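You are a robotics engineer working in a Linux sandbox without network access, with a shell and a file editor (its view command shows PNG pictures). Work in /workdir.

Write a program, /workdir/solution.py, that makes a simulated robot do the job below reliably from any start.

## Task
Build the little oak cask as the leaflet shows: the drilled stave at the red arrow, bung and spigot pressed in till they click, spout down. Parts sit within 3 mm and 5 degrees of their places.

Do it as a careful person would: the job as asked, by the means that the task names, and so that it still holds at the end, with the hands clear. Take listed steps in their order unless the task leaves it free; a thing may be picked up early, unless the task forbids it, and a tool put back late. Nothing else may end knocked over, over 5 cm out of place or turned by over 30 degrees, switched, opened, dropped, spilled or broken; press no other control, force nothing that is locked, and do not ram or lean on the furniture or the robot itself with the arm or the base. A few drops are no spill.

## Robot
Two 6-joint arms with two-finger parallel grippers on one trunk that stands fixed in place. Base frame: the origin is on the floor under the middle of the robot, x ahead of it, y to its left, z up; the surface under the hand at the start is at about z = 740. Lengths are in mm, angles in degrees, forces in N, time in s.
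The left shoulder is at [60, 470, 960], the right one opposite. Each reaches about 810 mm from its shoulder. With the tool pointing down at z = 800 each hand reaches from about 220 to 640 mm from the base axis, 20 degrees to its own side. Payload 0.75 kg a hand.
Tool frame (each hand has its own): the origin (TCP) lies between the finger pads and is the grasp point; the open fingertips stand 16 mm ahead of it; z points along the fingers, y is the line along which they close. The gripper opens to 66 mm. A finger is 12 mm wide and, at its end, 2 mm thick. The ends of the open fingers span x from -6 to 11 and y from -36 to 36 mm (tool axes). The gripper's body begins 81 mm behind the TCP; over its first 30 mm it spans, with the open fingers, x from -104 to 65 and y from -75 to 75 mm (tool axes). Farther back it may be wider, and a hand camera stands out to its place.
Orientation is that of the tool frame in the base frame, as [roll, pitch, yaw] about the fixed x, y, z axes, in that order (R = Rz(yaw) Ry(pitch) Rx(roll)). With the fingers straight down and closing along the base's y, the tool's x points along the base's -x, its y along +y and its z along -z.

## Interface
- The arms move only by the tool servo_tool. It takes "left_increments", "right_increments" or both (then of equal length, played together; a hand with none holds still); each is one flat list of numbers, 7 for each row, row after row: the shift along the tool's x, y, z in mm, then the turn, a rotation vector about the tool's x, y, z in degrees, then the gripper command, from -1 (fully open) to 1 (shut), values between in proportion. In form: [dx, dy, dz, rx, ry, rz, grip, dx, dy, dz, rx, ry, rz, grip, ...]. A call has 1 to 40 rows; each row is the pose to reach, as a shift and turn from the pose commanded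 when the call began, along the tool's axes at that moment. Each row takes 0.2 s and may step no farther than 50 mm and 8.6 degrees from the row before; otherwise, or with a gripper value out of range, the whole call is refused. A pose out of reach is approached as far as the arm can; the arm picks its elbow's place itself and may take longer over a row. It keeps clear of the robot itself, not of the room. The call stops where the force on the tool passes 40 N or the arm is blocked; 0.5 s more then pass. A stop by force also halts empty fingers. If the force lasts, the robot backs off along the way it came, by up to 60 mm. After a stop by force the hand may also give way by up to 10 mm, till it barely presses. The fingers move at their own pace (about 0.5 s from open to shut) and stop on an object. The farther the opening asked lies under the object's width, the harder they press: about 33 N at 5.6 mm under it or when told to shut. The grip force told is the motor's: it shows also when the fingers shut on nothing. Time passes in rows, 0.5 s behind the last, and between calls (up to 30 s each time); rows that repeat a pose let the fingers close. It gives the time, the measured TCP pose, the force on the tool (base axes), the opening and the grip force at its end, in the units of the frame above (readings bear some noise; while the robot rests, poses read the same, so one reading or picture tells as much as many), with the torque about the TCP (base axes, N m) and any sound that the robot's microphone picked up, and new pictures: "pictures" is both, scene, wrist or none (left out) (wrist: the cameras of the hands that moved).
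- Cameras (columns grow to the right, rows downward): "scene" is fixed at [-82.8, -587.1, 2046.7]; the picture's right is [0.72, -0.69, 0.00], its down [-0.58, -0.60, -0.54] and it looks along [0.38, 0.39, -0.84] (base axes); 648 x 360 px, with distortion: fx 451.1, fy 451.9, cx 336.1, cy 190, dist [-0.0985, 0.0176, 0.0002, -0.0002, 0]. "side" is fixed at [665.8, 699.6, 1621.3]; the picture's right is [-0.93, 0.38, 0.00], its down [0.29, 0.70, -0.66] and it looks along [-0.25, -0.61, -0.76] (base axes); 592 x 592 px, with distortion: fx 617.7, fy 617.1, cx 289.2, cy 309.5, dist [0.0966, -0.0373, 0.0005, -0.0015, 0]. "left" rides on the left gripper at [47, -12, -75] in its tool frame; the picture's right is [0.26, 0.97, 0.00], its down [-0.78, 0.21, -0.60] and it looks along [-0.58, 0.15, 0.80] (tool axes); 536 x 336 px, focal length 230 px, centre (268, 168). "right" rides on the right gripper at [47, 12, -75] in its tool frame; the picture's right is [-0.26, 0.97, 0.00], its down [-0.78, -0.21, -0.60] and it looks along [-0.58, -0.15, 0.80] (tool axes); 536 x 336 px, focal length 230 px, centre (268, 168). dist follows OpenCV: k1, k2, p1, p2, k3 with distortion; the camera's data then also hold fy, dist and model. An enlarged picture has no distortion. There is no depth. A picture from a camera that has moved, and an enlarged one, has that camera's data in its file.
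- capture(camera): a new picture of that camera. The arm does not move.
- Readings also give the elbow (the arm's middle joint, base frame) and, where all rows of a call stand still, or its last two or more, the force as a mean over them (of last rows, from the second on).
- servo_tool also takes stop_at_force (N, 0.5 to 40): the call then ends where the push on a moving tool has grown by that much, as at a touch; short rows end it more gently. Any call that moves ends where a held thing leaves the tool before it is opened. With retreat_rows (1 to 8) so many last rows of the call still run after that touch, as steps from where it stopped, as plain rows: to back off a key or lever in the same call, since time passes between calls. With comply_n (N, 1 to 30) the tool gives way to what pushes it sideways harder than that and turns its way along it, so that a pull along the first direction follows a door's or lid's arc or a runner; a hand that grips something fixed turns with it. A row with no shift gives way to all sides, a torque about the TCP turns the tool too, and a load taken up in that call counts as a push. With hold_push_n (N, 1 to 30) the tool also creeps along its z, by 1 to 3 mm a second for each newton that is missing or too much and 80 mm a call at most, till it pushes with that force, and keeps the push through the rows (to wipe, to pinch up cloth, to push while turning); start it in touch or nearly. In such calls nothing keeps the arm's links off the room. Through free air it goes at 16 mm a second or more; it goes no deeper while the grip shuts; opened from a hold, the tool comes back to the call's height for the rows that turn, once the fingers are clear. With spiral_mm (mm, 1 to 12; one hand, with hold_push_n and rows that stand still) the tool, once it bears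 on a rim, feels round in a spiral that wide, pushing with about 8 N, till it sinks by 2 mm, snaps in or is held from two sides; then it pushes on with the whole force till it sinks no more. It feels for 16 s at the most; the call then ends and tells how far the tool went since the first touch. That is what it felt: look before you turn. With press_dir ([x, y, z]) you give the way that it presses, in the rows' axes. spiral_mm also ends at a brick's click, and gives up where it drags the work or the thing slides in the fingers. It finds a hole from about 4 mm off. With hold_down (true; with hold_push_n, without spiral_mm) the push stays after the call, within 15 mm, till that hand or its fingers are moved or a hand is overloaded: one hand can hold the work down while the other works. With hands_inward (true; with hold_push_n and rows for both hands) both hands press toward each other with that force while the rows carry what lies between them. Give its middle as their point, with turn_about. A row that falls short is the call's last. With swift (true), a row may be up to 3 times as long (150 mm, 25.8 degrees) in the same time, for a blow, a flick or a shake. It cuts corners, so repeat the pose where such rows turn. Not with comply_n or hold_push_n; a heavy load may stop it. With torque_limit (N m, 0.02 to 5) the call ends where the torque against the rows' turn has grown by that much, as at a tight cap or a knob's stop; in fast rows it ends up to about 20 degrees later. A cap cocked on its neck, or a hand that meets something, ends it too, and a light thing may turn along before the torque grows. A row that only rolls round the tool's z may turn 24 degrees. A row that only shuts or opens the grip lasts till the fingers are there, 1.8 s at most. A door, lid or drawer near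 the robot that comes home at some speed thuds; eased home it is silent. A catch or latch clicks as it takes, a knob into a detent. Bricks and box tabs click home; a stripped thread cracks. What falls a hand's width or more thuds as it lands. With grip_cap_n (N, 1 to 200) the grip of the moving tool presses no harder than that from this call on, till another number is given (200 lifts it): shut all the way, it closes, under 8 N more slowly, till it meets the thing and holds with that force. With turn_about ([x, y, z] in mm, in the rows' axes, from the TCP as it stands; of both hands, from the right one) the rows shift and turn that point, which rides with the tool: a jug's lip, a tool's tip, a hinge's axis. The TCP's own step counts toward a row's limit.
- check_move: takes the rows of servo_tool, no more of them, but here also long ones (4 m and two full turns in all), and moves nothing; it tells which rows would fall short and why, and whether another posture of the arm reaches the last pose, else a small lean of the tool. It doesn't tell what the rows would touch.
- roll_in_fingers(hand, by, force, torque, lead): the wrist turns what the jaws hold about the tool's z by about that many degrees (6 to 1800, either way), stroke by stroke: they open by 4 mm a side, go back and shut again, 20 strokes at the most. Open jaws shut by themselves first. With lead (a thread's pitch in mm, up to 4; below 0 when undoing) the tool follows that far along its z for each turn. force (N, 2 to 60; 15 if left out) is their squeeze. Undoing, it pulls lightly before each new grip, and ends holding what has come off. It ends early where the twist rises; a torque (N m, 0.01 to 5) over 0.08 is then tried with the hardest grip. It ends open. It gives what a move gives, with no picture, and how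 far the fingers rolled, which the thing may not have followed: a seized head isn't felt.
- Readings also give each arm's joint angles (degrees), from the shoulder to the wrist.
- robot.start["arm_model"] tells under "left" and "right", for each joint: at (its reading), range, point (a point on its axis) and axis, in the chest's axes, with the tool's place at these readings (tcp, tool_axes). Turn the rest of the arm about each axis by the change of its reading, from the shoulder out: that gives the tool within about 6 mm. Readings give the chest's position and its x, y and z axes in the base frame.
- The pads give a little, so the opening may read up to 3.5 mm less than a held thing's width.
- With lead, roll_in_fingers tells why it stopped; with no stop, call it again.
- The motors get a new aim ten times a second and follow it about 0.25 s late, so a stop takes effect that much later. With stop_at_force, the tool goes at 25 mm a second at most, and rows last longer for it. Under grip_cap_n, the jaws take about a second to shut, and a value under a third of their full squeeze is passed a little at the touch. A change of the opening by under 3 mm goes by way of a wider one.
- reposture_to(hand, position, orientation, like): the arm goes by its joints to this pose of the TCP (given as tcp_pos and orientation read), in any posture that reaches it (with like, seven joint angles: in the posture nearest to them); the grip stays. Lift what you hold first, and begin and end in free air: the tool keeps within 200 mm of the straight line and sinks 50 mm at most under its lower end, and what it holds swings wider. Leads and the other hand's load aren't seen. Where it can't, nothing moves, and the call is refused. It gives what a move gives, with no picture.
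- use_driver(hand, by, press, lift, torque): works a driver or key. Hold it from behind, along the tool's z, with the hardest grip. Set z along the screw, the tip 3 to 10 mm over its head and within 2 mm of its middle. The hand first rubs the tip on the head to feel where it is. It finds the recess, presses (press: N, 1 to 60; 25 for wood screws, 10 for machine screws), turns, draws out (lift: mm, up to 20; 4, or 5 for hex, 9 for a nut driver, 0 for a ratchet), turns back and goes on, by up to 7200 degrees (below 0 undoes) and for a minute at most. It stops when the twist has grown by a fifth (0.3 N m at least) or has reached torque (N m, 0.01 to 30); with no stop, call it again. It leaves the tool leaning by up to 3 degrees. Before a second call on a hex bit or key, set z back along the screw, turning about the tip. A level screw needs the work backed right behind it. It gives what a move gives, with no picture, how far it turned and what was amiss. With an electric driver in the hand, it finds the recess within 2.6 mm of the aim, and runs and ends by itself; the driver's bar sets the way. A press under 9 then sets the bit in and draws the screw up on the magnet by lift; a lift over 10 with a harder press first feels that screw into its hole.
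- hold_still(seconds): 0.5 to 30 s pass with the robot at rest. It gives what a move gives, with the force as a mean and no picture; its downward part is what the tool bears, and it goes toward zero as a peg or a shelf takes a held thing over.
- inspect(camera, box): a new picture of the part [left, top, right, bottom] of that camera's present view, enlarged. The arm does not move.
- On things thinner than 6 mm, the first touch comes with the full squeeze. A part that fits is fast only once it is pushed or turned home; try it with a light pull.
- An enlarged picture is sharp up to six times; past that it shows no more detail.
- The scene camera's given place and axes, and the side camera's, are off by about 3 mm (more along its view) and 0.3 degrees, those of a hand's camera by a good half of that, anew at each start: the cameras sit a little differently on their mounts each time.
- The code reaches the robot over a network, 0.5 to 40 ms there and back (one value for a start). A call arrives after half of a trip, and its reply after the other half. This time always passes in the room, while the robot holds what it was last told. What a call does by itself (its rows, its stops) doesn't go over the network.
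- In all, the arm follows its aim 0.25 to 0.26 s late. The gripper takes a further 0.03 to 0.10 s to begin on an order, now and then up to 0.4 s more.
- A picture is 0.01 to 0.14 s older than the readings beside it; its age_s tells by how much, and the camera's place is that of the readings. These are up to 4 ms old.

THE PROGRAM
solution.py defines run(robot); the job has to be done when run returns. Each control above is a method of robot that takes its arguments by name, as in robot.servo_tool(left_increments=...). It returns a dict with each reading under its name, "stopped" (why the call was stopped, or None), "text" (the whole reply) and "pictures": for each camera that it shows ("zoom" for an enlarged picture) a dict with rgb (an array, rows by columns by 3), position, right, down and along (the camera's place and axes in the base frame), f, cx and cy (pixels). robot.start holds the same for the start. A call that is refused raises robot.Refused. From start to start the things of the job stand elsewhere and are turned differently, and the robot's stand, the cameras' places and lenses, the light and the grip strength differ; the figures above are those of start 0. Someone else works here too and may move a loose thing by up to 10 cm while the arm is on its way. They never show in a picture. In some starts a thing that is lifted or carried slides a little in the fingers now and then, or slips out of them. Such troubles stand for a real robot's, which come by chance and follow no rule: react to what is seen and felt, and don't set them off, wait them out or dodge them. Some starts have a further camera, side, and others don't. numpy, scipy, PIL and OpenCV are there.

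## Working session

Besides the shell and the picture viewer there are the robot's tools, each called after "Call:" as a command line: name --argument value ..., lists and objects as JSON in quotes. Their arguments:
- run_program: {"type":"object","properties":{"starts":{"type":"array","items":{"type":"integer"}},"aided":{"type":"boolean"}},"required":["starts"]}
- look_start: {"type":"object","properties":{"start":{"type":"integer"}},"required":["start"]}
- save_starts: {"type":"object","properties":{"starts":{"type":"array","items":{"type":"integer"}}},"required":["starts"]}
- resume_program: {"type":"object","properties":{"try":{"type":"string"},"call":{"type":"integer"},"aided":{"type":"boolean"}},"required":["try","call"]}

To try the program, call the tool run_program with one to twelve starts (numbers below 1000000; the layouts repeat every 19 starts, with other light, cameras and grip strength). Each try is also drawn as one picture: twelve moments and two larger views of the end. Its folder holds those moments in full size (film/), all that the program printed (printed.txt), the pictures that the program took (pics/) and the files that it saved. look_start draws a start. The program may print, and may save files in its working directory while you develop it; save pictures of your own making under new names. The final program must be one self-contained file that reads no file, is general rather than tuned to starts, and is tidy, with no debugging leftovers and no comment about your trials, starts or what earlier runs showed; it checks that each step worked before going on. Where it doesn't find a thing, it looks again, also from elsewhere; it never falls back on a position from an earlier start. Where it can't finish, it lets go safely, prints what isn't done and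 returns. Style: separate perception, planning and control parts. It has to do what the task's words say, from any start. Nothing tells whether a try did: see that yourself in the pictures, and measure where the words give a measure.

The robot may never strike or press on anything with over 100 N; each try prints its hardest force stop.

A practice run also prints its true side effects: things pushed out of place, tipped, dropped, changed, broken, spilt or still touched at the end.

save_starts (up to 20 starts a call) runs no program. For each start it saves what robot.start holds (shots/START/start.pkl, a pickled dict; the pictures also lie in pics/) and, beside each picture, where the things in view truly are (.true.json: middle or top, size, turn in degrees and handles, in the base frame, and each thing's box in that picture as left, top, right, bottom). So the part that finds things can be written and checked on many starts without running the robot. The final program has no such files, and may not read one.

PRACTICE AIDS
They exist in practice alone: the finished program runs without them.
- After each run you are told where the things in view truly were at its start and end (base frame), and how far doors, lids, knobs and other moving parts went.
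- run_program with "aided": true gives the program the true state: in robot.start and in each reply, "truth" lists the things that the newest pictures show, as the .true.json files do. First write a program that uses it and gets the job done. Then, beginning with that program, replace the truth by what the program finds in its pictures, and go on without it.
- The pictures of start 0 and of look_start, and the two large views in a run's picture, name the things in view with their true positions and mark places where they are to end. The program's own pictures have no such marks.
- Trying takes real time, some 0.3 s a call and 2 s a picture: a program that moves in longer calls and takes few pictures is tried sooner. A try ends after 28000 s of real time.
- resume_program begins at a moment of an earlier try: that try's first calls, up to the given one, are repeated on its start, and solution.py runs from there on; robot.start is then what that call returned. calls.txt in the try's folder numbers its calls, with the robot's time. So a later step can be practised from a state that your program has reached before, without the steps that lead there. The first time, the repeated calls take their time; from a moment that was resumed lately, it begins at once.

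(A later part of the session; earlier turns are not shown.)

```bash
cd /workdir && sed -n 330,600p src/g2_grips.py
```

```text
                    best[j] = Placing(cost, spins[k // len(grips)], short, opening, way_out)
        return best

    def ways_to_seat(self, thing, seat):
        """The grips, one of each family, from which a hand can seat the part; if need be, with slimmer margins."""
        grips = KINDS[thing.name].grips
        for slack in SLACKS:
            ways = [replace(grip, hand=hand, cost=placing.cost) for hand in HANDS
                    for grip, placing in zip(grips, self.placings(hand, thing, grips, seat, slack)) if placing]
            if len(ways) > 1:
                break
        return ways

    def _meeting_strain(self, shape, grip):
        tools = self.meetings @ pose(-shape.centre) @ grip.pose
        joints = backward(grip.hand, tools) - self.world.state[self.world.arm_slots[grip.hand]][OFFSET]
        return strain(joints) + np.where(room_to_move(joints) > 8, 0, np.inf)

    @staticmethod
    def _room_between(giver, takers):
        """How far each taker's hand stays from the giver's, as the one comes and the other leaves."""
        tools, openings = np.array([grip.pose for grip in takers]), np.array([grip.width + 16 for grip in takers])
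        return np.min([hand_clearance(tools @ pose(-b * Z), openings,
                                      hand_bodies("", giver.pose @ pose(-a * Z), giver.width + 14))
                       for a, b in ((0, 0), (0, 30), (30, 0))], 0)

    def meeting(self, thing, giver, taker, strains):
        """The pose at which the part can pass from one grip to the other, or None."""
        planner, world = self.planner, self.world
        x, y, z = world.on_kit(self.meetings)[:, :3, 3].T
        costs = strains + z / 140 + np.maximum(TABLE_EDGE + 120 - x, 0) / 50 + np.maximum(120 - np.hypot(x, y), 0) / 80
        parts = self.meetings[[k for k in np.argsort(costs)[:30] if np.isfinite(costs[k])]] @ pose(-thing.shape.centre)
        obstacles = planner.room([thing])
        for grip, back in itertools.product((giver, taker), (0, STAND_OFF)):
            if len(parts):
                joints = world.posture(grip.hand, parts @ grip.pose @ pose(-back * Z))
                parts = parts[(room_to_move(joints) > JOINT_MARGIN) & (clearance(thing.shape, parts, obstacles) > 24)
                              & (planner.arm_clearance(grip.hand, joints, obstacles, FULL_OPENING, False) > 20)]
        for part in parts:
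            giving = arm_bodies(giver.hand, *world.reach(giver.hand, world.posture(giver.hand, part @ giver.pose)), 40)
            taking = world.posture(taker.hand, part @ taker.pose @ pose(np.outer([0, -STAND_OFF], Z)))
            if (planner.arm_clearance(taker.hand, taking, giving[3:], FULL_OPENING, False).min() > 20
                    and clearance(LIMB, planner.forearms(taker.hand, taking), giving).min() > 24):
                return part
        return None

    def _passes(self, thing, givers, takers):
        """Yield (cost, giver, taker, strains) for the pairs of grips that may meet."""
        reach = {}

        def strains_of(grip):
            if id(grip) not in reach:
                reach[id(grip)] = self._meeting_strain(thing.shape, grip)
            return reach[id(grip)]

        for giver in givers:
            others = [taker for taker in takers if taker.hand != giver.hand]
            for taker, room in zip(others, self._room_between(giver, others) if others else ()):
                if room > 12:
                    strains = strains_of(giver) + strains_of(taker)
                    count = np.isfinite(strains).sum()
                    if count:
                        yield HAND_OVER_COST + 0.08 * (FAR - room) + 1 / count + strains.min(), giver, taker, strains

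    def chain(self, thing, firsts, lasts):
        """The cheapest row of grips from one of the firsts to a family of the lasts.

        Returns (cost, first grip, the grip that takes over from it or None, where they meet) or None.
        """
        kind, last_cost = KINDS[thing.name], {(grip.hand, grip.family): grip.cost for grip in lasts}
        direct = [(grip.cost + last_cost[grip.hand, grip.family], grip, None, None)
                  for grip in firsts if (grip.hand, grip.family) in last_cost]
        best = min(direct, key=lambda plan: plan[0], default=None)
        if not firsts or not lasts or (best and best[0] < 2.5 + min(g.cost for g in firsts) + min(last_cost.values())):
            return best
        for most in (10, 30):
            takers = [replace(grip, pose=spin @ grip.pose) for grip in varied(lasts, most) for spin in kind.spins[::3]]
            found = self._best_pass(thing, varied(firsts, most), takers)
            if found or best:
                return min(filter(None, (best, found)), key=lambda plan: plan[0])
        return self._best_pass(thing, varied(firsts, 10), self._middles(thing, takers))

    def _middles(self, thing, lasts):
        """Some firm grips, each with the cost of going on from it to one of the lasts; a high one if it can't."""
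        firm = [replace(grip, hand=hand) for hand in HANDS for grip in KINDS[thing.name].all_grips() if grip.cost < 0.25]
        middles = [firm[k] for k in self.planner.random.permutation(len(firm))[:140]]
        onward = {id(grip): 12.0 for grip in middles}
        for cost, last, middle, strains in self._passes(thing, varied(lasts, 12), middles):
            if np.isfinite(strains).sum() > 3:
                onward[id(middle)] = min(onward[id(middle)], cost + last.cost)
        return [replace(grip, cost=grip.cost + onward[id(grip)]) for grip in middles]

    def _best_pass(self, thing, givers, takers):
        plans = [(giver.cost + cost + taker.cost, giver, taker, strains)
                 for cost, giver, taker, strains in self._passes(thing, givers, takers)]
        for cost, giver, taker, strains in sorted(plans, key=lambda plan: plan[0])[:25]:
            part = self.meeting(thing, giver, taker, strains)
            if part is not None:
                return cost, giver, taker, part
        return None


def varied(grips, most):
    """The cheapest grips of each hand, leaving out those much like a cheaper one."""
    chosen = []
    for hand in HANDS:
        own = [grip for grip in grips if grip.hand == hand]
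        if own:
            places = apply(np.array([grip.pose for grip in own]), np.array([0 * X, -50 * Z, 30 * X])).reshape(-1, 9)
            chosen += [own[k] for k in distinct(places, -np.array([grip.cost for grip in own]), 24, most)]
    return chosen


# ======================================================================================
# Planning: pressing on a part, shoving it, and laying it down.
# ======================================================================================

SHOVING_GAP = 10.0


@dataclass
class Touch:
    """Shut fingertips that come along a way to a point and then go on by a shift, all in a part's frame."""
    hand: str
    pose: np.ndarray
    point: np.ndarray
    way: np.ndarray
    shift: np.ndarray


def shoved(thing, points, shifts, steps=5):
    """Where a lying part gets to if a fingertip starts beside it at a point and goes on by a level shift."""
    turning = (thing.shape.radius * (0.57 if thing.shape in (STAVE, TAP_STAVE, STICK) else 0.8)) ** 2
    step = unit(shifts) * np.maximum(norm(shifts) - SHOVING_GAP, 0)[..., None] / steps
    at, contact = thing.pose, points + SHOVING_GAP * unit(shifts)
    for k in range(steps):
        across = np.cross(Z, contact + k * step - apply(at, thing.shape.centre))
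        radians = (dot(across, step) / (turning + dot(across, across)))[..., None]
        at = thing.shape.nudged(at, np.concatenate([step - radians * across, np.degrees(radians) * Z], -1))
    return at


def pressing_points(thing, seat):
    """Where a part that hangs short of its seat is pressed."""
    if thing.name in HOOPS or thing.name == "lid":
        radius, height = (thing.shape.corners[:, 0].max() - 0.5, thing.shape.corners[:, 2].max())
        rim = circle(44, 7.3, 36) if thing.name == "lid" else circle(radius, height, 36)
        return apply(thing.pose, rim[np.argsort(-apply(thing.pose, rim)[:, 2])[:7]])
    ends = {"stick": 120 * Z, "bung": 14.1 * Z, "spigot": -39.1 * X}
    return apply(thing.pose, np.array([ends.get(seat.name, [-2.5, 0, STAVE_HEIGHT])]))


class TouchPlanner:
    def __init__(self, grips):
        self.grips, self.planner, self.world, self.random = grips, grips.planner, grips.world, grips.planner.random

    def touch(self, thing, points, way, shifts, costs=0.0, spare=0.0, count=4000):
        """The best way to come along way to one of these points, each with its shift and its cost; or None.

        On the way there, the hand keeps farther from the part by spare.
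        """
        which = self.random.integers(len(points), size=count)
        tools = frame(0 * Z, way + 0.75 * self.random.normal(size=(count, 3)), self.random.normal(size=(count, 3)))
        corners = apply(tools, FINGERTIPS)
        foremost = np.exp(corners @ way - (corners @ way).max(1, keepdims=True))
        tools = pose(points[which] - (corners * foremost[..., None]).sum(1) / foremost.sum(1, keepdims=True)) @ tools
        slant = angle(tools[:, :3, 2], way)
        costs = np.where(slant < 62, slant / 40, np.inf) + np.broadcast_to(costs, len(points))[which]
        stages = [pose(-4 * way) @ tools, pose(-14 * way) @ tools, pose(-14 * way) @ tools @ pose(-STAND_OFF * Z),
                  *[pose(share * shifts[which]) @ tools for share in (1, 0.5, 0)]]
        obstacles, found = self.planner.room([thing]) + [STAND], []
        for hand in HANDS:
            own = costs + self.grips.strain_at(hand, *stages)
            for batch in cheapest_first(own, 100, count // 5):
                room = np.min([hand_clearance(stage[batch], 0, obstacles) + 1.5 for stage in stages]
                              + [hand_clearance(stage[batch], 0, [thing]) + 2 - spare for stage in stages[:2]], 0)
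                room[clearance(LIMB, self.planner.forearms(hand, self.world.posture(hand, tools[batch])), obstacles) < 12] = 0
                found += [(own[k] + 0.3 * max(4 - free, 0), hand, k) for k, free in zip(batch, room) if free > 1]
                if sum(other == hand for _, other, _ in found) > 10:
                    break
        if not found:
            return None
        _, hand, k = min(found)
        back = inv(thing.pose)
        return Touch(hand, back @ tools[k], apply(back, points[which[k]]), *[way, shifts[which[k]]] @ thing.pose[:3, :3])

    def _shoves(self, thing, count):
        """Some places low beside a part's outline, the ways square to it there, and shifts against it."""
        corners = apply(thing.pose, thing.shape.corners)
        outline = corners[ConvexHull(corners[:, :2]).vertices] * [1, 1, 0]
        sides = np.roll(outline, -1, 0) - outline
        k = self.random.choice(len(sides), count, p=norm(sides) / norm(sides).sum())
        inward = np.cross(Z, unit(sides[k]))
        ways = unit(inward + unit(sides[k]) * self.random.uniform(-0.6, 0.6, (count, 1)))
        points = outline[k] + sides[k] * self.random.random((count, 1))
        skin = apply(thing.pose, np.vstack([solid.skin for solid in thing.shape.bulk]))
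        bottoms = np.where(norm((skin - points[:, None])[..., :2]) < 22, skin[:, 2], np.inf).min(1)
        points += np.outer(bottoms + self.random.uniform(2.5, 6, count), Z) - ways * self.random.uniform(7, 22, (count, 1))
        return points, inward, ways * self.random.uniform(25, 85, (count, 1))

    def _share_off_mat(self, thing, poses):
        points = apply(self.world.on_kit(poses), thing.shape.points[::7])
        return (MAT.distance(points * [1, 1, 0] + (MAT_LEVEL - 1) * Z) > 0).mean(-1)

    def _hindrance(self, thing, poses):
        """How far a lying part is from what it may run into, at each of these poses."""
        obstacles = self.planner.room([thing])[1:]
        if self._share_off_mat(thing, thing.pose) > 0.88:
            obstacles.append(Body("mat", MAT, self.world.kit.pose))
        return clearance(thing.shape, pose(3 * Z) @ poses, obstacles)

    def awkwardness(self, thing, poses):
        """How hard a part is to grip after it has been pushed to each of these poses: for reach and for room."""
        grips = np.array([grip.pose for grip in KINDS[thing.name].all_grips()])
        _, slope, rise = (thing.pose @ grips)[:, 2, :3].T
        from_above = grips[np.argsort(np.abs(slope) + 2 * np.maximum(rise + 0.55, 0))[:60]]
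        wrists = apply(poses, apply(from_above, -HAND_LENGTH * Z))
        spans = np.min([norm(wrists - shoulder) + 0.3 * np.maximum(shoulder[2] - wrists[..., 2], 0)
                        for shoulder in SHOULDER.values()], (0, 2))
        to_edge = apply(self.world.on_kit(poses), thing.shape.centre)[:, 0] - TABLE_EDGE
        return (np.maximum(spans - 560, 0) / 14 + np.maximum(14 - self._hindrance(thing, poses), 0) / 5
                + 4 * np.maximum(self._share_off_mat(thing, poses) - 0.4, 0) + np.maximum(70 - to_edge, 0) / 4)

    def shove(self, thing, least_gain, count=1200):
        """A touch that pushes a lying part to where it is less awkward by so much; or None."""
        if self.grips.stands_in_a_hole(thing):
            return None
        points, inward, shifts = self._shoves(thing, count)
        ends = shoved(thing, points, shifts)
        room = np.min([self._hindrance(thing, poses) for poses in (shoved(thing, points, shifts / 2), ends)], 0)
        gains = self.awkwardness(thing, thing.pose[None]) - self.awkwardness(thing, ends)
        toward_end = np.abs((points + SHOVING_GAP * unit(shifts) - thing.centre) @ thing.pose[:3, 2])
        gains -= np.clip((toward_end - 55) / 10, 0, 1.8)
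        skew = angle(shifts, ((ends @ inv(thing.pose))[:, :3, :3] @ inward[..., None])[..., 0])
        usable = (room > min(self._hindrance(thing, thing.pose[None])[0], 6) - 2) & (gains > least_gain) & (skew < 38)
        if not usable.any():
            return None
        return self.touch(thing, points[usable], -Z, shifts[usable], norm(shifts[usable]) / 100 - gains[usable], 4, 30000)

    def resting_place(self, thing, count=20000):
        """A tool pose at which the held part hangs low over a free spot of the mat or the table; or None."""
        hand, world = thing.holder, self.world
        side = 1 if hand == "left" else -1
        spots = self.random.uniform([-150, 130], [40, 500], (count, 2)) * [1, side]
        in_hand = inv(world.tool(hand)) @ thing.pose
        parts = pose(np.c_[spots, floor_heights(spots)], Rotation.random(count, self.random).as_matrix())
        parts = world.kit.pose @ parts @ pose(-thing.shape.centre)
        bodies = [Body("", thing.shape, in_hand), *hand_bodies(hand, np.eye(4), world.opening[hand] + 12)]
        corners = np.vstack([apply(body.pose, body.shape.corners[::len(body.shape.corners) // 48 + 1]) for body in bodies])
        floors = apply(parts, thing.shape.centre)[:, 2]
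        lifts = floors - apply(parts @ inv(in_hand), corners)[..., 2].min(1) + 5
        tools = pose(np.outer(lifts, Z)) @ parts @ inv(in_hand)
        costs = lifts / 8 + 10 * (parts[:, 2, 2] < 0) * (thing.name == "lid") + self.grips.strain_at(hand, tools, pose(50 * Z) @ tools)
        obstacles = self.planner.room()
        for batch in cheapest_first(costs, 100, 1500):
            joints = world.posture(hand, tools[batch])
            free = ((self.planner.arm_clearance(hand, joints, obstacles[1:], FULL_OPENING) > 12)
                    & (self.planner.arm_clearance(hand, joints, obstacles[:1]) > -3))
            if free.any():
                return tools[batch[free][0]]
        return None
```

```bash
cd /workdir && cat src/g1_plan.py; cat dev/rec.py
```

```text
# ======================================================================================
# Planning: clearances, routes and viewpoints.
# ======================================================================================

FAR = 25.0
TRAVEL_CLEARANCE, ARM_MARGIN = 14.0, 15.0
JOINT_COST = np.array([1, 1, 1, 0.5, 0.6, 0.35])
REST = {"left": np.array([-15.0, -30, 105, 0, 85, 0]), "right": np.array([15.0, -30, 105, 0, 85, 0])}
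SHOWING = {"left": np.array([-42.0, -3, 103, 0, 58, 0]), "right": np.array([42.0, -3, 103, 0, 58, 0])}


def clearance(shape, poses, obstacles, far=FAR):
    """For each pose of a shape, its least distance from the obstacles, up to far."""
    least = np.full(len(poses), far)
    middles = apply(poses, shape.centre)
    for obstacle in obstacles:
        margin = obstacle.margin
        near = np.flatnonzero(norm(middles - obstacle.centre) - margin < shape.radius + obstacle.shape.radius + far)
        if not len(near):
            continue
        relative = inv(obstacle.pose) @ poses[near]
        for piece in shape.bulk:
            centres = apply(relative, piece.centre)
            for solid in obstacle.shape.bulk:
                close = (solid.distance(centres) - margin < piece.radius + least[near]) & (least[near] > -6 - margin)
                if close.any():
                    found = solid.distance(apply(relative[close], piece.skin)).min(1) - margin
                    least[near[close]] = np.minimum(least[near[close]], found)
    return least


def hand_clearance(tools, opening, obstacles):
    """The room around a hand at each pose; its body has to keep farther off than its fingers."""
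    fingers = [clearance(FINGERS[side], tools @ pose(np.multiply.outer(side * opening / 2, Y)), obstacles)
               for side in (1, -1)]
    return np.min([*fingers, clearance(PALM, tools, obstacles, FAR + 6) - 6], 0)


class Planner:
    def __init__(self, world):
        self.world = world
        self.random = np.random.default_rng(1)
        self.unseen_height = STAVE_HEIGHT

    def room(self, without=()):
        """The floor, and then everything else that is in nobody's hand."""
        kit = self.world.kit
        return [Body("floor", FLOOR, kit.pose), Body("fixtures", FIXTURES, kit.pose), Body("walls", WALLS, kit.pose),
                *[thing for thing in self.world.things if thing.holder is None and thing not in (kit, *without)]]

    def other_arm(self, hand):
        """The other arm and what that holds."""
        return [body.grown(ARM_MARGIN) for body in self.world.arm(OTHER[hand])] + self.world.held_by(OTHER[hand])

    def surroundings(self, hand):
        return self.room() + self.other_arm(hand)

    def forearms(self, hand, joints):
        return arm_bodies(hand, *self.world.reach(hand, joints), 0)[3].pose

    def arm_clearance(self, hand, joints, obstacles, opening=None, laden=True):
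        """The room around the arm and what it holds, in each of these postures."""
        world = self.world
        opening = world.opening[hand] if opening is None else opening
        tools = world.reach(hand, joints)[0]
        gaps = [hand_clearance(tools, opening, obstacles + [STAND]),
                clearance(LIMB, self.forearms(hand, joints), obstacles, FAR + 10) - 10]
        gaps += [clearance(thing.shape, tools @ inv(world.tool(hand)) @ thing.pose, obstacles + [STAND])
                 for thing in world.held_by(hand) if laden]
        return np.min(gaps, 0)

    def headroom(self, hand, joints):
        """How far the hand and what it holds stay above the height that unseen things may reach."""
        world = self.world
        bodies = hand_bodies(hand, world.tool(hand), FULL_OPENING) + world.held_by(hand)
        corners = np.vstack([apply(inv(world.tool(hand)) @ body.pose, body.shape.corners) for body in bodies])
        return apply(world.reach(hand, joints)[0], corners)[..., 2].min(-1) - world.kit.pose[2, 3] - self.unseen_height

    def line(self, hand, tools):
        """Postures that lead the tool straight through these poses, or None if there are none."""
        steps = []
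        for a, b in zip([self.world.tool(hand), *tools], tools):
            mm, degrees = gap(a, b)
            count = int(max(mm / 12, degrees / 4)) + 1
            steps += list(nudged(a, np.outer(np.arange(1, count + 1) / count, twist_between(a, b))))
        joints = np.vstack([self.world.joints[hand], self.world.posture(hand, np.array(steps))])
        smooth = np.abs(np.diff(joints, axis=0)).max() < 25
        return joints[1:] if smooth and room_to_move(joints[1:]).min() > -4 else None

    def route(self, hand, goal, opening=None):
        """Postures that lead to the goal clear of everything, or None."""
        start, obstacles = self.world.joints[hand], self.surroundings(hand)
        ends = np.array([start, goal])
        tight = np.minimum(self.arm_clearance(hand, ends, obstacles, opening), TRAVEL_CLEARANCE) - 1.5
        end_tools, low = self.world.reach(hand, ends)[0], self.headroom(hand, ends) - 6

        def passable(a, b):
            steps = np.linspace(a, b, int(np.abs((b - a) * JOINT_COST).sum() / 2.5) + 3)
            away = norm(self.world.reach(hand, steps)[0][:, None, :3, 3] - end_tools[:, :3, 3])
            away = np.maximum(away - 15, 0)
            return ((self.headroom(hand, steps) >= np.minimum((low + away / 3).min(1), 0)).all()
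                    and (self.arm_clearance(hand, steps, obstacles, opening)
                         >= np.minimum((tight + away / 5).min(1), TRAVEL_CLEARANCE)).all())

        if passable(start, goal):
            return ends[1:]
        backed = [pose(up * Z) @ tool @ pose(-back * Z) for tool in end_tools
                  for up, back in ((0, 50), (50, 0), (120, 0), (50, 70), (200, 0), (120, 120))]
        between = start + self.random.random((40, 1)) * (goal - start)
        between += self.random.normal([0, -18, 0, 0, 0, 0], [12, 14, 18, 20, 20, 25], (40, 6))
        stops = np.vstack([self.world.posture(hand, np.array(backed)), between, REST[hand]])
        stops = np.clip(stops, JOINT_LOW, JOINT_HIGH)
        stops = np.vstack([ends, stops[self.arm_clearance(hand, stops, obstacles, opening) >= tight.min()]])
        costs, known = norm((stops[:, None] - stops) * JOINT_COST) + 5, set()
        costs[0, 1] = costs[1, 0] = np.inf
        for _ in range(150):
            before = dijkstra(costs, indices=1, return_predecessors=True)[1]
            if before[0] < 0:
                break
            way = [0]
            while way[-1] != 1:
                way.append(before[way[-1]])
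            for a, b in zip(way, way[1:]):
                if (a, b) not in known and not passable(stops[a], stops[b]):
                    costs[a, b] = costs[b, a] = np.inf
                    break
                known.add((a, b))
            else:
                return stops[way[1:]]
        return None

    def way_out(self, hand, count=60):
        """The straight move that gains the arm most room, or None if it has room enough."""
        world, obstacles = self.world, self.surroundings(hand)
        ways = 70 * unit(self.random.normal(size=(count, 3)) + Z)
        joints = world.posture(hand, pose(np.multiply.outer([0, 0.1, 0.25, 0.45, 0.7, 1], ways)) @ world.tool(hand))
        room = self.arm_clearance(hand, joints.reshape(-1, 6), obstacles).reshape(-1, count)
        worth = 2 * room[1:].min(0) + room.mean(0) + 5 * np.minimum(room_to_move(joints).min(0), 0)
        return ways[worth.argmax()] if room[0, 0] < TRAVEL_CLEARANCE else None

    def viewpoint(self, hand, points, known, scenery, obstacles, distances, elevations, opening=FULL_OPENING):
        """The posture from which the hand's camera adds most to what is known of the points.

        known holds each point's information matrix. Returns (posture, gain) or None.
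        """
        world, count = self.world, 3500
        weight = 1 / np.trace(known, axis1=1, axis2=2)
        targets = points[self.random.choice(len(points), count, p=weight / weight.sum())]
        steep = np.radians(self.random.uniform(*elevations, count))[:, None]
        looks = heading(self.random.uniform(-180, 180, count)) * np.cos(steep) - Z * np.sin(steep)
        eyes = targets - looks * self.random.uniform(*distances, count)[:, None]
        in_picture = np.c_[self.random.uniform([-0.3, -0.5], [0.5, -0.05], (count, 2)), np.ones(count)]
        cameras = frame(eyes, looks, self.random.normal(size=(count, 3))) @ inv(frame(0 * Z, in_picture, Y))
        joints = world.posture(hand, cameras @ inv(world.mount(hand)))
        usable = np.flatnonzero((room_to_move(joints) > 5) & (np.abs(joints[:, 3]) < 115))
        usable = usable[self.headroom(hand, joints[usable]) > 0][:300]
        joints, cameras = joints[usable], cameras[usable]
        local = apply(inv(cameras), points)
        seen = (np.abs(local[..., :2]) < local[..., 2:] * [1.05, 0.66]).all(-1)
        own = hand_bodies(hand, inv(world.mount(hand)), opening)[1:]
        own += [Body(hand, thing.shape, inv(world.camera(hand)) @ thing.pose) for thing in world.held_by(hand)]
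        seen[seen] = ~hidden_by(own, np.zeros(3), local[seen], 2.0)
        eyes, spots = np.broadcast_arrays(cameras[:, None, :3, 3], points)
        seen[seen] = ~hidden_by(scenery, eyes[seen], spots[seen])
        gains = (np.linalg.slogdet(known + bearing_information(eyes, spots) * seen[..., None, None])[1]
                 - np.linalg.slogdet(known)[1]).mean(1)
        effort = norm((joints - world.joints[hand]) * JOINT_COST)
        order = np.argsort(-gains * (1 - effort / 900))
        for batch in np.array_split(order, 8):
            if len(batch):
                free = batch[self.arm_clearance(hand, joints[batch], obstacles, opening) >= FAR]
                if len(free):
                    return joints[free[0]], gains[free[0]]
        return None


def bearing_information(eyes, points):
    """What a look from each eye tells of each point's place, in units of a look from 300 mm."""
    rays = points - eyes
    across = np.eye(3) - unit(rays)[..., None] * unit(rays)[..., None, :]
    return across * (300 / np.maximum(norm(rays), 150))[..., None, None] ** 2


# ---- development only: logging, recording and checkpoints
import os,pickle,time,glob,json,traceback,resource,builtins
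CFG=json.load(open('/workdir/dev/cfg.json'))
np.set_printoptions(precision=2,suppress=True,linewidth=200)
_S=dict(n=0,calls=0,clock=0,depth=0);_LOG=open('log.txt','a');_MOV=open('moves.txt','a')
def log(*a): builtins.print(f"{_S['calls']:4d} {_S['clock']:6.1f} {time.process_time():5.0f} "+' '*_S['depth'],*a,file=_LOG,flush=True)
def print(*a): log('PRINT',*a)
_SEEN=Counter();_RT=Counter();_RN=Counter()
class Proxy:
    def __init__(s,r,start): s.r,s.start,s.Refused=r,start,r.Refused
    def __getattr__(s,k):
        def f(**kw):
            _S['calls']+=1;t0=time.time();o=getattr(s.r,k)(**kw);_RT[k]+=time.time()-t0;_RN[k]+=1;_S['clock']=o.get('clock',_S['clock'])
            if o.get('stopped'):log('STOPPED',k,o['stopped'])
            if 1:
                for l in o['text'].split('\n'):
                    if l.strip() and (k not in('capture','inspect') or 'heard' in l) and not l.startswith(('clock','left_','right_','chest')):
                        key=''.join(c for c in l if c.isalpha())[:60];_SEEN[key]+=1
                        if _SEEN[key]<3 or any(x in l for x in('sound','heard','click','thud')):log('TEXT',l[:260])
            return o
        return f
def _short(a):
    if isinstance(a,Body):return f"{a.name}@{apply(inv(_J.world.kit.pose),a.centre).round()}"
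    if isinstance(a,Grip):return f"G({a.hand},w{a.width:.0f},o{a.opening:.0f},c{a.cost:.1f},f{a.family},p{apply(a.pose,PAD).round()},y{a.pose[:3,1].round(2)},z{a.pose[:3,2].round(2)})"
    if isinstance(a,Placing):return f"P(c{a.cost:.1f},s{a.short},o{a.opening:.0f})"
    if isinstance(a,Touch):return f'T({a.hand},p{a.point.round()},s{a.shift.round()},z{a.pose[:3,2].round(2)})'
    if isinstance(a,Seat):return f"S({azimuth(a.goal[:3,3]):.0f})"
    if isinstance(a,(str,int,float)):return str(a)
    return '.'
def trace(cls,*names):
    for name in names:
        def wrap(f,name=name):
            def g(self,*a,**k):
                log(name,*map(_short,a));_S['depth']+=1
                try:return f(self,*a,**k)
                finally:_S['depth']-=1
            return g
        if hasattr(cls,name):setattr(cls,name,wrap(getattr(cls,name)))
trace(Hands,'take','pass_on','press','shove','lay_down');trace(Mover,'_get_clear');trace(Eyes,'examine','review','find_in_hand');trace(Scout,'take_stock','find_tap_stave');trace(Job,'recover','check_on','dislodge');trace(Insertion,'hover','ease_home','press_home')
_ii=Insertion.__init__
def _init(self,*a):log('insertion',*map(_short,a[1:]),_short(_J.hands.grip_on(a[1])));_ii(self,*a)
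Insertion.__init__=_init
_pic=Driver.picture
def _picture(self,camera,around=None):
    _flush();v=_pic(self,camera,around);_S['n']+=1;_S['view']=(self.world,camera,v,_S['n'],[]);return v
Driver.picture=_picture
def _flush():
    if _S.get('view'):
        w,name,v,n,notes=_S.pop('view')
        log(f'v{n} {name} f{v.focal:.0f}',*notes)
        if CFG.get('save',1):
            d=dict(name=name,rgb=cv2.imencode('.jpg',v.rgb,[1,96])[1],f=v.focal,c=v.middle+.5,pose=_S.pop('vpose',v.pose),occ=[(b.name,'palm' if b.shape is PALM else 'limb' if b.shape is LIMB else [k for k in FINGERS if FINGERS[k] is b.shape][0],b.pose) for b in v.occluders],things=_S.pop('things',None) or [(t.name,t.pose,t.holder) for t in w.things],tag='')
            pickle.dump(d,open(f'v{n:03d}.pkl','wb'))
_loc=locate
def locate(*a,**k):
    _S['fit']=_loc(*a,**k);return _S['fit']
_meas=World._measure
def _measure(self,name,view,body,*a):
    before=inv(self.camera(name))@body.pose;r=_meas(self,name,view,body,*a);f=_S['fit']
    if _S.get('view'):
        d=body.shape.twist(before,inv(self.camera(name))@body.pose) if r else np.zeros(6)
        _S['view'][4].append(f"| {body.name[:5]} {'' if r else 'NO '}{f.score:.0f}/{f.share:.2f}/{f.lead:.0f}"+(f" d{norm(d[:3]):.1f},{norm(d[3:]):.1f}" if r else ''))
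        _S['things']=[(t.name,t.pose,t.holder) for t in self.things]
    return r
World._measure=_measure
def _report(tag,thing,seat):
    _flush();rel=inv(seat.at(0))@thing.pose
    log(tag,np.array(seat.miss(thing.pose)),'tip',apply(rel,seat.tip)-seat.tip,'rot',rotvec(rel)[:2],'sd',round(_J.world.doubt_between(thing,seat.tip,seat.host),2))
_wa=Eyes.watch
def _watch(self,thing,seat,*a):
    _report('pre',thing,seat);r=_wa(self,thing,seat,*a);_report('miss' if r else 'miss UNSEEN',thing,seat);return r
Eyes.watch=_watch
_fis=Eyes._fit_in_seat
def _fit(self,seat,views):
    _flush();f=_fis(self,seat,views);log('miss fit',seat.name,len(views),'views',f'{f.score:.0f}/{f.share:.2f}/{f.in_sight:.0f}',np.array(seat.miss(self.world.kit.pose@f.pose)),'home' if seat.is_home(self.world.kit.pose@f.pose) else 'NOT HOME');return f
Eyes._fit_in_seat=_fit
_le=Driver.lean
def _lean(self,hand,tool,point,force):
    r=_le(self,hand,tool,point,force);log('lean',hand,force.round(1),'F',self.reply[hand+'_force'],'off',(self.world.tool(hand)-tool)[:3,3],'ok' if r else 'CUT');return r
Driver.lean=_lean
_pl=Driver._play
def _play(self,hand,aims,*o):
    _flush();r=_pl(self,hand,aims,*o);R=self.reply
    builtins.print(json.dumps([_S['calls'],hand,self.aim_is_known[hand],*[np.round(x,3).tolist() for x in (self.aim[hand],self.world.joints[hand],R[hand+'_force'],R[hand+'_wrist_torque'],R[hand+'_gripper_width'])]]),file=_MOV,flush=True);return r
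Driver._play=_play
_fo=Driver.follow
def _follow(self,hand,path,*a,**k):
    q0=self.world.joints[hand];r=_fo(self,hand,path,*a,**k);path=np.atleast_2d(path)
    builtins.print(json.dumps([_S['calls'],hand,np.round(q0,3).tolist(),np.round(path,3).tolist(),np.round(self.world.joints[hand],3).tolist(),np.round(self.world.joints[OTHER[hand]],3).tolist()]),file=_PAT,flush=True)
    if not r or np.abs(self.world.joints[hand]-path[-1]).max()>3:log('SHORT',hand,self.world.joints[hand]-path[-1],self.reply['text'].replace('\n',' ; ')[:420])
    return r
Driver.follow=_follow;_PAT=open('paths.txt','a')
def cheat(eyes):
    w=eyes.world
    for n,p in pickle.load(open('/workdir/dev/cheat.pkl','rb'))[int(os.getcwd().split('start')[-1])%19]:w.add(n,KINDS[n].shape,w.kit.pose@p,doubt(2,2))
    eyes.planner.unseen_height=12;return True
if CFG.get('cheat'):Scout.survey=cheat
_gr=Driver.grip
def _grip(self,hand,opening):
    r=_gr(self,hand,opening);log('grip',hand,round(opening,1),'->',r,'F',self.reply[hand+'_force']);return r
Driver.grip=_grip
_add=World.add
def _a(self,name,*a):
    t=_add(self,name,*a);log('add',_short(t));return t
World.add=_a
_fg=World.forget
def _f(self,t):log('forget',_short(t));_fg(self,t)
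World.forget=_f
_adv=Job.advance
def _advance(self,seat):
    _flush();w,m=self.world,self.mover
    ck=dict(S={k:_S[k] for k in('n','calls','clock')},w={k:v for k,v in vars(w).items() if k not in('things','kit')},things=[{k:v for k,v in vars(t).items() if k!='shape'} for t in w.things],
        m={k:v for k,v in vars(m).items() if k not in('robot','world','planner','reply','lag')},lag={h:vars(m.lag[h]) for h in HANDS},unseen=self.planner.unseen_height,
        seats=[(w.things.index(s.thing) if s.thing in w.things else None,s.has_clicked) for s in self.seats],tcp=[m.reply[h+'_tcp_pos'] for h in HANDS])
    if not os.path.exists('start.pkl'):pickle.dump(m.robot.start,open('start.pkl','wb'))
    pickle.dump(ck,open(f"ck{_S['calls']:04d}.pkl",'wb'));log('== CK',seat.name,_short(seat),'seated',sum(t.seated for t in w.things))
    if sum(t.seated for t in w.things)>=CFG.get('stop',99) or time.time()-_T0>CFG.get('limit',1e9) or os.path.exists('STOP'):raise _Stop
    return _adv(self,seat)
Job.advance=_advance;_T0=time.time()
class _Stop(Exception):pass
def restore(J,ck):
    w=J.world;vars(w).update(ck['w']);vars(J.mover).update(ck['m']);J.planner.unseen_height=ck['unseen'];w.things=[]
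    for h in ck.get('lag',()):vars(J.mover.lag[h]).update(ck['lag'][h])
    for d in ck['things']:
        t=w.kit if d['name']=='kit' else Thing(d['name'],LEAFLET if d['name']=='leaflet' else KINDS[d['name']].shape,0);vars(t).update(d);w.things.append(t)
    for s,(k,c) in zip(J.seats,ck['seats']):s.thing,s.has_clicked=None if k is None else w.things[k],c
    w.count_as_seated(w.kit,False)
def run(robot):
    global _J
    ck=None
    if CFG.get('resume'):
        ck=pickle.load(open(CFG['resume'],'rb'));start=pickle.load(open(os.path.dirname(CFG['resume'])+'/start.pkl','rb'))
    _J=J=Job(Proxy(robot,start if ck else robot.start))
    if ck:
        restore(J,ck);_S.update(ck['S'])
        log('resumed',ck['tcp'],[robot.start.get(h+'_tcp_pos') for h in HANDS])
        if 'left_tcp_pos' in robot.start:J.mover._take(robot.start)
        if any(s.thing for s in J.stages[1]):J.stages=J.stages[1:]
    try:
        if CFG.get('exp'):exec(open(CFG['exp']).read(),globals());experiment(J)
        else:
            if ck or J.prepare():J.assemble()
            J.persist(J.withdraw)
    except _Stop:pass
    except Exception:log(traceback.format_exc());builtins.print('EXC',traceback.format_exc()[-300:])
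    _flush();log('END',resource.getrusage(0).ru_maxrss//1024,'MB',round(time.time()-_T0),'s',{k:(_RN[k],round(_RT[k])) for k in _RT},os.cpu_count(),cv2.getNumThreads(),{k:v for k,v in os.environ.items() if 'THREADS' in k});builtins.print('seated',sum(t.seated for t in J.world.things),'cpu',round(time.process_time()))
```

```bash
cd /workdir && cat src/d_vision.py; cat dev/lib.py dev/ck.py dev/mock.py
```

```text
# ======================================================================================
# Perception: laying the edges of known shapes onto the edges in pictures.
# ======================================================================================

EDGE_BY_CHANCE, EDGE_TOLERANCE = 0.25, 0.8


class View:
    """A picture without distortion, and the pose of its camera (x right, y down, z ahead)."""

    def __init__(self, picture, at=None, occluders=()):
        self.rgb, self.focal = picture["rgb"], picture["f"]
        self.middle = np.array([picture["cx"], picture["cy"]]) - 0.5
        self.size = np.array(self.rgb.shape[1::-1])
        self.pose, self.occluders = at, list(occluders)
        if "dist" in picture:
            lens, ideal = (np.array([[self.focal, 0, self.middle[0]], [0, fy, self.middle[1]], [0, 0, 1]])
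                           for fy in (picture["fy"], self.focal))
            self.rgb = cv2.undistort(self.rgb, lens, np.asarray(picture["dist"]), None, ideal)
        self._ridges = {}

    @cached_property
    def tensor(self):
        smooth = cv2.GaussianBlur(np.log(self.rgb.astype(np.float32) + 25), (0, 0), 0.9)
        gx, gy = cv2.Scharr(smooth, -1, 1, 0) / 32, cv2.Scharr(smooth, -1, 0, 1) / 32
        return np.stack([dot(gx, gx), dot(gx, gy), dot(gy, gy)], -1)

    def seen_from(self, origin):
        """The same view, with its poses given in another frame."""
        other, back = copy.copy(self), inv(origin)
        other.pose, other._ridges = back @ self.pose, {}
        other.occluders = [body.moved(back) for body in self.occluders]
        return other

    @property
    def eye(self):
        return self.pose[:3, 3]

    def project(self, points):
        local = apply(inv(self.pose), points)
        return local[..., :2] / np.maximum(local[..., 2:], 1) * self.focal + self.middle

    def rays(self, pixels):
        flat = (np.asarray(pixels, float) - self.middle) / self.focal
        return unit(np.concatenate([flat, np.ones_like(flat[..., :1])], -1)) @ self.pose[:3, :3].T

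    def shows(self, points, bodies=()):
        pixels = self.project(points)
        seen = (((pixels > 3) & (pixels < self.size - 4)).all(-1)
                & ((points - self.eye) @ self.pose[:3, 2] > 20))
        seen[seen] = ~(hidden_by(bodies, self.eye, points[seen])
                       | hidden_by(self.occluders, self.eye, points[seen], 1.0))
        return seen

    @cached_property
    def middle_shade(self):
        """The green level that lies halfway between charred and bare oak."""
        return 0.45 * np.percentile(self.rgb[::4, ::4, 1], 92) + 1

    def lightness(self, pixels):
        """From -1 for dark to 1 for light."""
        u, v = np.round(pixels).astype(int).T
        return np.clip(2.5 * np.log((self.rgb[v, u, 1] + 1.0) / self.middle_shade), -1, 1)

    @staticmethod
    def _edge_strength(tensor, nx, ny):
        """The squared contrast across a line with this normal, and how like an edge it is (0 to 1)."""
        across = np.maximum(tensor[..., 0] * nx * nx + tensor[..., 1] * 2 * nx * ny
                            + tensor[..., 2] * ny * ny, 0)
        along = tensor[..., 0] + tensor[..., 2] - across
        return across, (across / (across + 6 * along + 0.03 ** 2)) ** 2

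    def ridge_maps(self, blur):
        """For eight directions, how much more edge lies near each pixel than in its surroundings."""
        maps = []
        for nx, ny, _ in heading(22.5 * np.arange(8)).tolist():
            across, strength = self._edge_strength(self.tensor, nx, ny)
            strength *= across > cv2.blur(across, (5, 5))
            ridge = cv2.GaussianBlur(strength, (0, 0), blur) - cv2.blur(strength, (int(8 * blur + 7) | 1,) * 2)
            maps.append(np.pad(ridge[1:-1, 1:-1], 1))
        return np.array(maps)

    def ridges(self, blur):
        if blur not in self._ridges:
            self._ridges[blur] = self.ridge_maps(blur).astype(np.float16)
        return self._ridges[blur]

    def edges_near(self, pixels, normals, reach):
        """The offsets and strengths of the edges that cross each pixel's normal."""
        offsets = np.arange(-reach, reach + 0.01, 0.75)
        grid = (pixels[:, None] + normals[:, None] * offsets[:, None]).astype(np.float32)
        tensor = cv2.remap(self.tensor, grid[..., 0], grid[..., 1], cv2.INTER_CUBIC)
        across, strength = self._edge_strength(tensor, normals[:, :1], normals[:, 1:])
        contrast = np.sqrt(across)
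        before, at, after = contrast[:, :-2], contrast[:, 1:-1], contrast[:, 2:]
        fine = 0.5 * (before - after) / np.minimum(before - 2 * at + after, -1e-9)
        strength = np.clip(strength[:, 1:-1], 0, 1) * ((at > before) & (at >= after))
        best = np.argsort(-strength, 1)[:, :int(reach / 2) + 1]
        return (np.take_along_axis(offsets[1:-1] + 0.75 * np.clip(fine, -0.5, 0.5), best, 1),
                np.take_along_axis(strength, best, 1))


class Outline:
    """The edge points of a body that a view should show, weighted by how sparse they are there."""

    def __init__(self, view, body, others):
        shape, self.view = body.shape, view
        chosen = shape.facing(apply(inv(body.pose), view.eye))
        chosen = chosen[view.shows(apply(body.pose, shape.points[chosen]), [body, *others])]
        self.points, self.tangents, self.centre = shape.points[chosen], shape.tangents[chosen], shape.centre
        pixels, normals, _ = self.linearise(body.pose)
        self.directions = np.round(np.arctan2(normals[:, 1], normals[:, 0]) / np.pi * 8).astype(int) % 8
        self.weights = 1 / cKDTree(pixels).query_ball_point(pixels, 2.5, return_length=True)

    def linearise(self, at):
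        """The points' pixels, their edges' normals, and how a twist moves them along those."""
        view, points = self.view, apply(at, self.points)
        pixels = view.project(points)
        along = unit(view.project(points + 0.1 * self.tangents @ at[:3, :3].T) - pixels)
        normals = along[:, ::-1] * [-1, 1]
        depth = np.maximum((points - view.eye) @ view.pose[:3, 2:3], 1)
        slopes = (np.c_[normals * view.focal, -dot(normals, pixels - view.middle)] / depth
                  @ view.pose[:3, :3].T)
        return pixels, normals, np.c_[slopes, np.radians(np.cross(points - apply(at, self.centre), slopes))]

    def ridge_score(self, poses, blur, most=250):
        step = len(self.points) // most + 1
        local = apply((inv(self.view.pose) @ poses).astype(np.float32), self.points[::step])
        pixels = local[..., :2] * (self.view.focal / np.maximum(local[..., 2:], 1)) + (self.view.middle + 0.5)
        pixels = np.clip(pixels, 0, self.view.size - 1).astype(np.int32)
        found = self.view.ridges(blur)[self.directions[::step], pixels[..., 1], pixels[..., 0]]
        return found.astype(np.float32) @ self.weights[::step] * step


@dataclass
class Fit:
    """A pose found for a body. score grows with the edges met; share is the part met of those in sight."""
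    pose: np.ndarray
    spread: np.ndarray
    score: float = 0.0
    share: float = 0.0
    in_sight: float = 0.0
    lead: float = 0.0


def outlines_of(views, body, others):
    return [o for o in (Outline(view, body, others) for view in views) if len(o.points)]


def refine(views, body, spread, others, reaches=(7, 3.5)):
    """Draw a body onto the nearest edges in the views; spread is the doubt in its pose."""
    return draw_in(outlines_of(views, body, others), body, body.pose, spread, reaches)


def draw_in(outlines, body, start, spread, reaches=(7, 3.5)):
    if not outlines:
        return Fit(start, spread)
    shape, at, stiffness, tolerance = body.shape, start, np.linalg.inv(spread), EDGE_TOLERANCE
    for reach in reaches:
        rows = []
        for outline in outlines:
            pixels, normals, slopes = outline.linearise(at)
            rows.append((slopes, *outline.view.edges_near(pixels, normals, reach), outline.weights))
        slopes, offsets, strengths, weights = map(np.concatenate, zip(*rows))
        so_far, twist = shape.twist(body.pose, at), np.zeros(6)
        for width in np.geomspace(max(reach / 2.5, tolerance), tolerance, 7):
            match = strengths * np.exp(-0.5 * ((offsets - (slopes @ twist)[:, None]) / width) ** 2)
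            match *= (weights / (match.sum(1) + 0.15) / (2 * width ** 2))[:, None]
            information = (slopes.T * match.sum(1)) @ slopes + stiffness
            twist = np.linalg.solve(information, slopes.T @ dot(match, offsets) - stiffness @ so_far)
        at = shape.nudged(at, twist)
    met = (strengths * np.exp(-0.5 * ((offsets - (slopes @ twist)[:, None]) / (1.25 * tolerance)) ** 2)).max(1)
    surprise = (so_far + twist) @ stiffness @ (so_far + twist) / 2
    return Fit(at, np.linalg.inv(information), weights @ (met - EDGE_BY_CHANCE) - surprise / 2,
               weights @ met / weights.sum(), weights.sum())


def locate(views, body, spread, others=(), tries=4, samples=2000, enough=(np.inf, 1)):
    """The best pose of a body within its doubt; lead tells how far it beats any other pose.

    No other pose is sought if the nearest edges give a score and a share that are enough.
    """
    shape, outlines = body.shape, outlines_of(views, body, others)
    nearest = draw_in(outlines, body, body.pose, spread)
    if not outlines or (nearest.score > enough[0] and nearest.share > enough[1]):
        return replace(nearest, lead=nearest.score)
    slopes = np.vstack([outline.linearise(body.pose)[2] for outline in outlines])
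    slopes = np.linalg.qr(slopes, mode="r") / np.sqrt(len(slopes))
    root = np.linalg.cholesky(spread)
    _, pixel_doubts, axes = np.linalg.svd(slopes @ root)
    root = root @ axes[:len(pixel_doubts)].T
    fits = [nearest]
    if pixel_doubts[0] > 0.8:
        random = np.random.default_rng(0)
        count = int(min(samples, 60 * np.prod(1 + pixel_doubts)))
        draws, step = np.zeros((1, len(pixel_doubts))), 1.3 * np.ones(len(pixel_doubts))
        for fineness in (1, 0.4, 0.15):
            draws = np.vstack([draws, draws[random.integers(len(draws), size=count)]
                               + step * random.normal(size=(count, len(step)))])
            blur = min((1, 2, 4), key=lambda b: abs(b - fineness * (0.5 + pixel_doubts[0] / 4)))
            poses = shape.nudged(body.pose, draws @ root.T)
            scores = (sum(outline.ridge_score(poses, blur) for outline in outlines) * (1 + blur)
                      - dot(draws, draws) / 4)
            draws = draws[distinct(draws * pixel_doubts, scores, 1.5, 16)]
            step, count = np.minimum(0.6, 1.2 * blur / pixel_doubts), count // 2 + 50
        fits += [draw_in(outlines, body, start, spread) for start in shape.nudged(body.pose, draws[:tries] @ root.T)]
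    best = max(fits, key=lambda fit: fit.score)
    lead = best.score - max([0, *[fit.score for fit in fits if norm(slopes @ shape.twist(best.pose, fit.pose)) > 2]])
    if norm(slopes @ shape.twist(body.pose, best.pose)) > 8:
        outlines = outlines_of(views, Body(body.name, shape, best.pose), others)
    return replace(draw_in(outlines, body, best.pose, spread, (3.5,)), lead=lead)


def distinct(places, scores, apart, most):
    """The indices of the best-scored places, leaving out any that lie near a better one."""
    chosen, left = [], np.argsort(-scores)
    while len(left) and len(chosen) < most:
        chosen.append(left[0])
        left = left[norm(places[left] - places[left[0]]) > apart]
    return chosen
import os
os.environ['OPENBLAS_NUM_THREADS']='1'
import glob,pickle,time,sys,json
exec(compile(''.join(open(f).read() for f in sorted(glob.glob('/workdir/src/*.py'))),'/workdir/tmp/all.py','exec'))
open('/workdir/tmp/all.py','w').write(''.join(open(f).read() for f in sorted(glob.glob('/workdir/src/*.py'))))
np.set_printoptions(precision=2,suppress=True,linewidth=170)
exec(open('/workdir/dev/draw.py').read())
def truth(s):
    out={}
    for f in glob.glob(f'/workdir/shots/{s%19}/pics/*.true.json'):
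        for t in json.load(open(f))['things']: out[t['name'],tuple(t['centre'])]=t
    return list(out.values())
def true_base(s):
    return [np.array(t['centre'][:2]+[789.5])-[-160,243,0] for t in truth(s) if t['name']=='charred stick'][0]
# load a checkpoint offline (needs dev/lib.py)
_s=open('/workdir/dev/rec.py').read();exec(_s[_s.index('def restore'):_s.index('def run(')])
def load_ck(f):
    ck=pickle.load(open(f,'rb'));start=pickle.load(open(os.path.dirname(f)+'/start.pkl','rb'))
    class R: pass
    r=R();r.start=start;J=Job(r);restore(J,ck);return J
def moves(run): return [[np.array(x) if isinstance(x,list) else x for x in json.loads(l)] for l in open(run+'/moves.txt')]
# offline dry run of the whole job: ideal arms, belief = truth.  usage: mock.py layout [first seat] [press]
exec(open('/workdir/dev/lib.py').read());exec(open('/workdir/dev/fake.py').read())
import traceback
s=int(sys.argv[1]);first=int(sys.argv[2]) if len(sys.argv)>2 else 0;PRESS=len(sys.argv)>3
st=pickle.load(open(f'/workdir/shots/{s}/start.pkl','rb'))
class Mock:
    class Refused(Exception):pass
    start=st;t=0;calls=0;pics=0;width=0
    def __init__(m):
        m.q=dict(REST);m.cmd={h:forward(h,REST[h])[0] for h in HANDS};m.w={h:66. for h in HANDS}
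    def reply(m):
        r=dict(stopped=None,text='',clock=m.t);m.calls+=1
        for h in HANDS:
            p=forward(h,m.q[h])[0];r.update({h+'_tcp_pos':p[:3,3],h+'_orientation':Rotation.from_matrix(p[:3,:3]).as_euler('xyz',degrees=True),h+'_gripper_width':m.w[h],h+'_force':[0,0,0]})
        return r
    def servo_tool(m,**k):
        (key,inc),=k.items();h=key.split('_')[0];R=np.reshape(inc,(-1,7));assert len(R)<=40 and np.abs(R[:,6]).max()<=1
        P=pose(R[:,:3],rot(R[:,3:6]));mm,dg=gap(np.vstack([np.eye(4)[None],P[:-1]]),P)
        if mm.max()>50 or dg.max()>8.6:raise m.Refused(f'step {mm.max()} {dg.max()}')
        for p in P:
            a=backward(h,m.cmd[h]@p);m.q[h]=np.clip(m.q[h],a-FRICTION_LAG,a+FRICTION_LAG)
        m.cmd[h]=m.cmd[h]@P[-1];m.t+=.2*len(R)+.5;o=(1-R[-1,6])*33
        m.w[h]=o if o>1 else (m.w[h] if J.world.held_by(h) else m.width);return m.reply()
    def reposture_to(m,hand,**k):m.cmd[hand]=forward(hand,m.q[hand])[0];return m.reply()
robot=Mock();J=Job(robot);w=J.world;f=fake_world(s);w.kit.anchor=f.kit.anchor;w.read(robot.reply());J.mover.aim=dict(w.joints)
for t in f.things[1:]:w.add(t.name,t.shape,t.pose,doubt(1,1))
if not w.named('bung'):w.add('bung',BUNG,w.kit.pose@HOMES['bung'],doubt(1,1))
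J.planner.unseen_height=12
def pic(self,c,around=None):robot.pics+=1;return self.outlook(c)
Driver.picture=pic
World.measure=lambda self,name,view,thing,*a,**k:Fit(thing.pose,doubt(.2,.2),50,.7,100,50)
World.doubt_between=lambda *a:.3
def locate(views,body,*a,**k):return Fit(body.pose,doubt(.2,.2),50-body.pose[2,3]*.001,.7,100,50)
Eyes.check_ends=lambda *a:False
done=set()
def fis(self,seat,views):
    h=0
    if PRESS and seat not in done and not seat.is_filled:
        h=seat.perches[1] if seat.name not in HOOPS else seat.engage-(150-73 if seat.name=='iron hoop' else 150-123.3 if seat.name=='steel hoop' else 8)
    return Fit(w.on_kit(seat.at(h)),doubt(.2,.2),50,.7,100)
Eyes._fit_in_seat=fis
_c=Hands._close_on
def c(self,thing,grip):
    robot.width=grip.width-1;print(f'   grip {grip.hand} c{grip.cost:.1f} f{grip.family} w{grip.width:.0f}',end='');return _c(self,thing,grip)
Hands._close_on=c
_p=Hands.press
def p(self,thing,touch,*a):
    robot.width=0;print(f'   push {touch.hand}',end='');done.update(x for x in J.seats if x.thing is thing);return _p(self,thing,touch,*a)
Hands.press=p
_i=Insertion.run
def i(self):print(f'   insert {self.hand} c{self.placing.cost:.1f} s{self.placing.short:.1f} o{self.placing.opening:.0f} tilt{angle(self.tool_at(0)[:3,2],-Z):.0f}',end='');return _i(self)
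Insertion.run=i
_l=Driver.lean
def l(self,hand,tool,point,force):
    r=_l(self,hand,tool,point,0*force);self.clicks+=norm(force)>10;return r
Driver.lean=l
_ff=first_finds
def first_finds(s,n):
    r=_ff(s,n)
    if len(r)<n:print(f' [views {len(r)}/{n}]',end='')
    return r
for k,seat in enumerate(J.seats):
    if k<first:
        t=[t for t in w.named(seat.name) if not t.seated][0];w.put(t,seat.at(0),doubt(.2,.2));seat.thing=t;w.count_as_seated(t);continue
    t0,T0=time.process_time(),robot.t;print(k,seat.name,end='')
    ok=J.persist(J.advance,seat);print(f' | {ok} cpu {time.process_time()-t0:.0f} sim {robot.t-T0:.0f}',flush=True)
    if not ok:break
    if seat is J.stages[0][-1] or seat is J.stages[1][-1]:J.persist(J.review,J.stages[seat is J.stages[1][-1]])
J.persist(J.withdraw);print('sim',round(robot.t),'calls',robot.calls,'pics',robot.pics,'cpu',round(time.process_time()))
```

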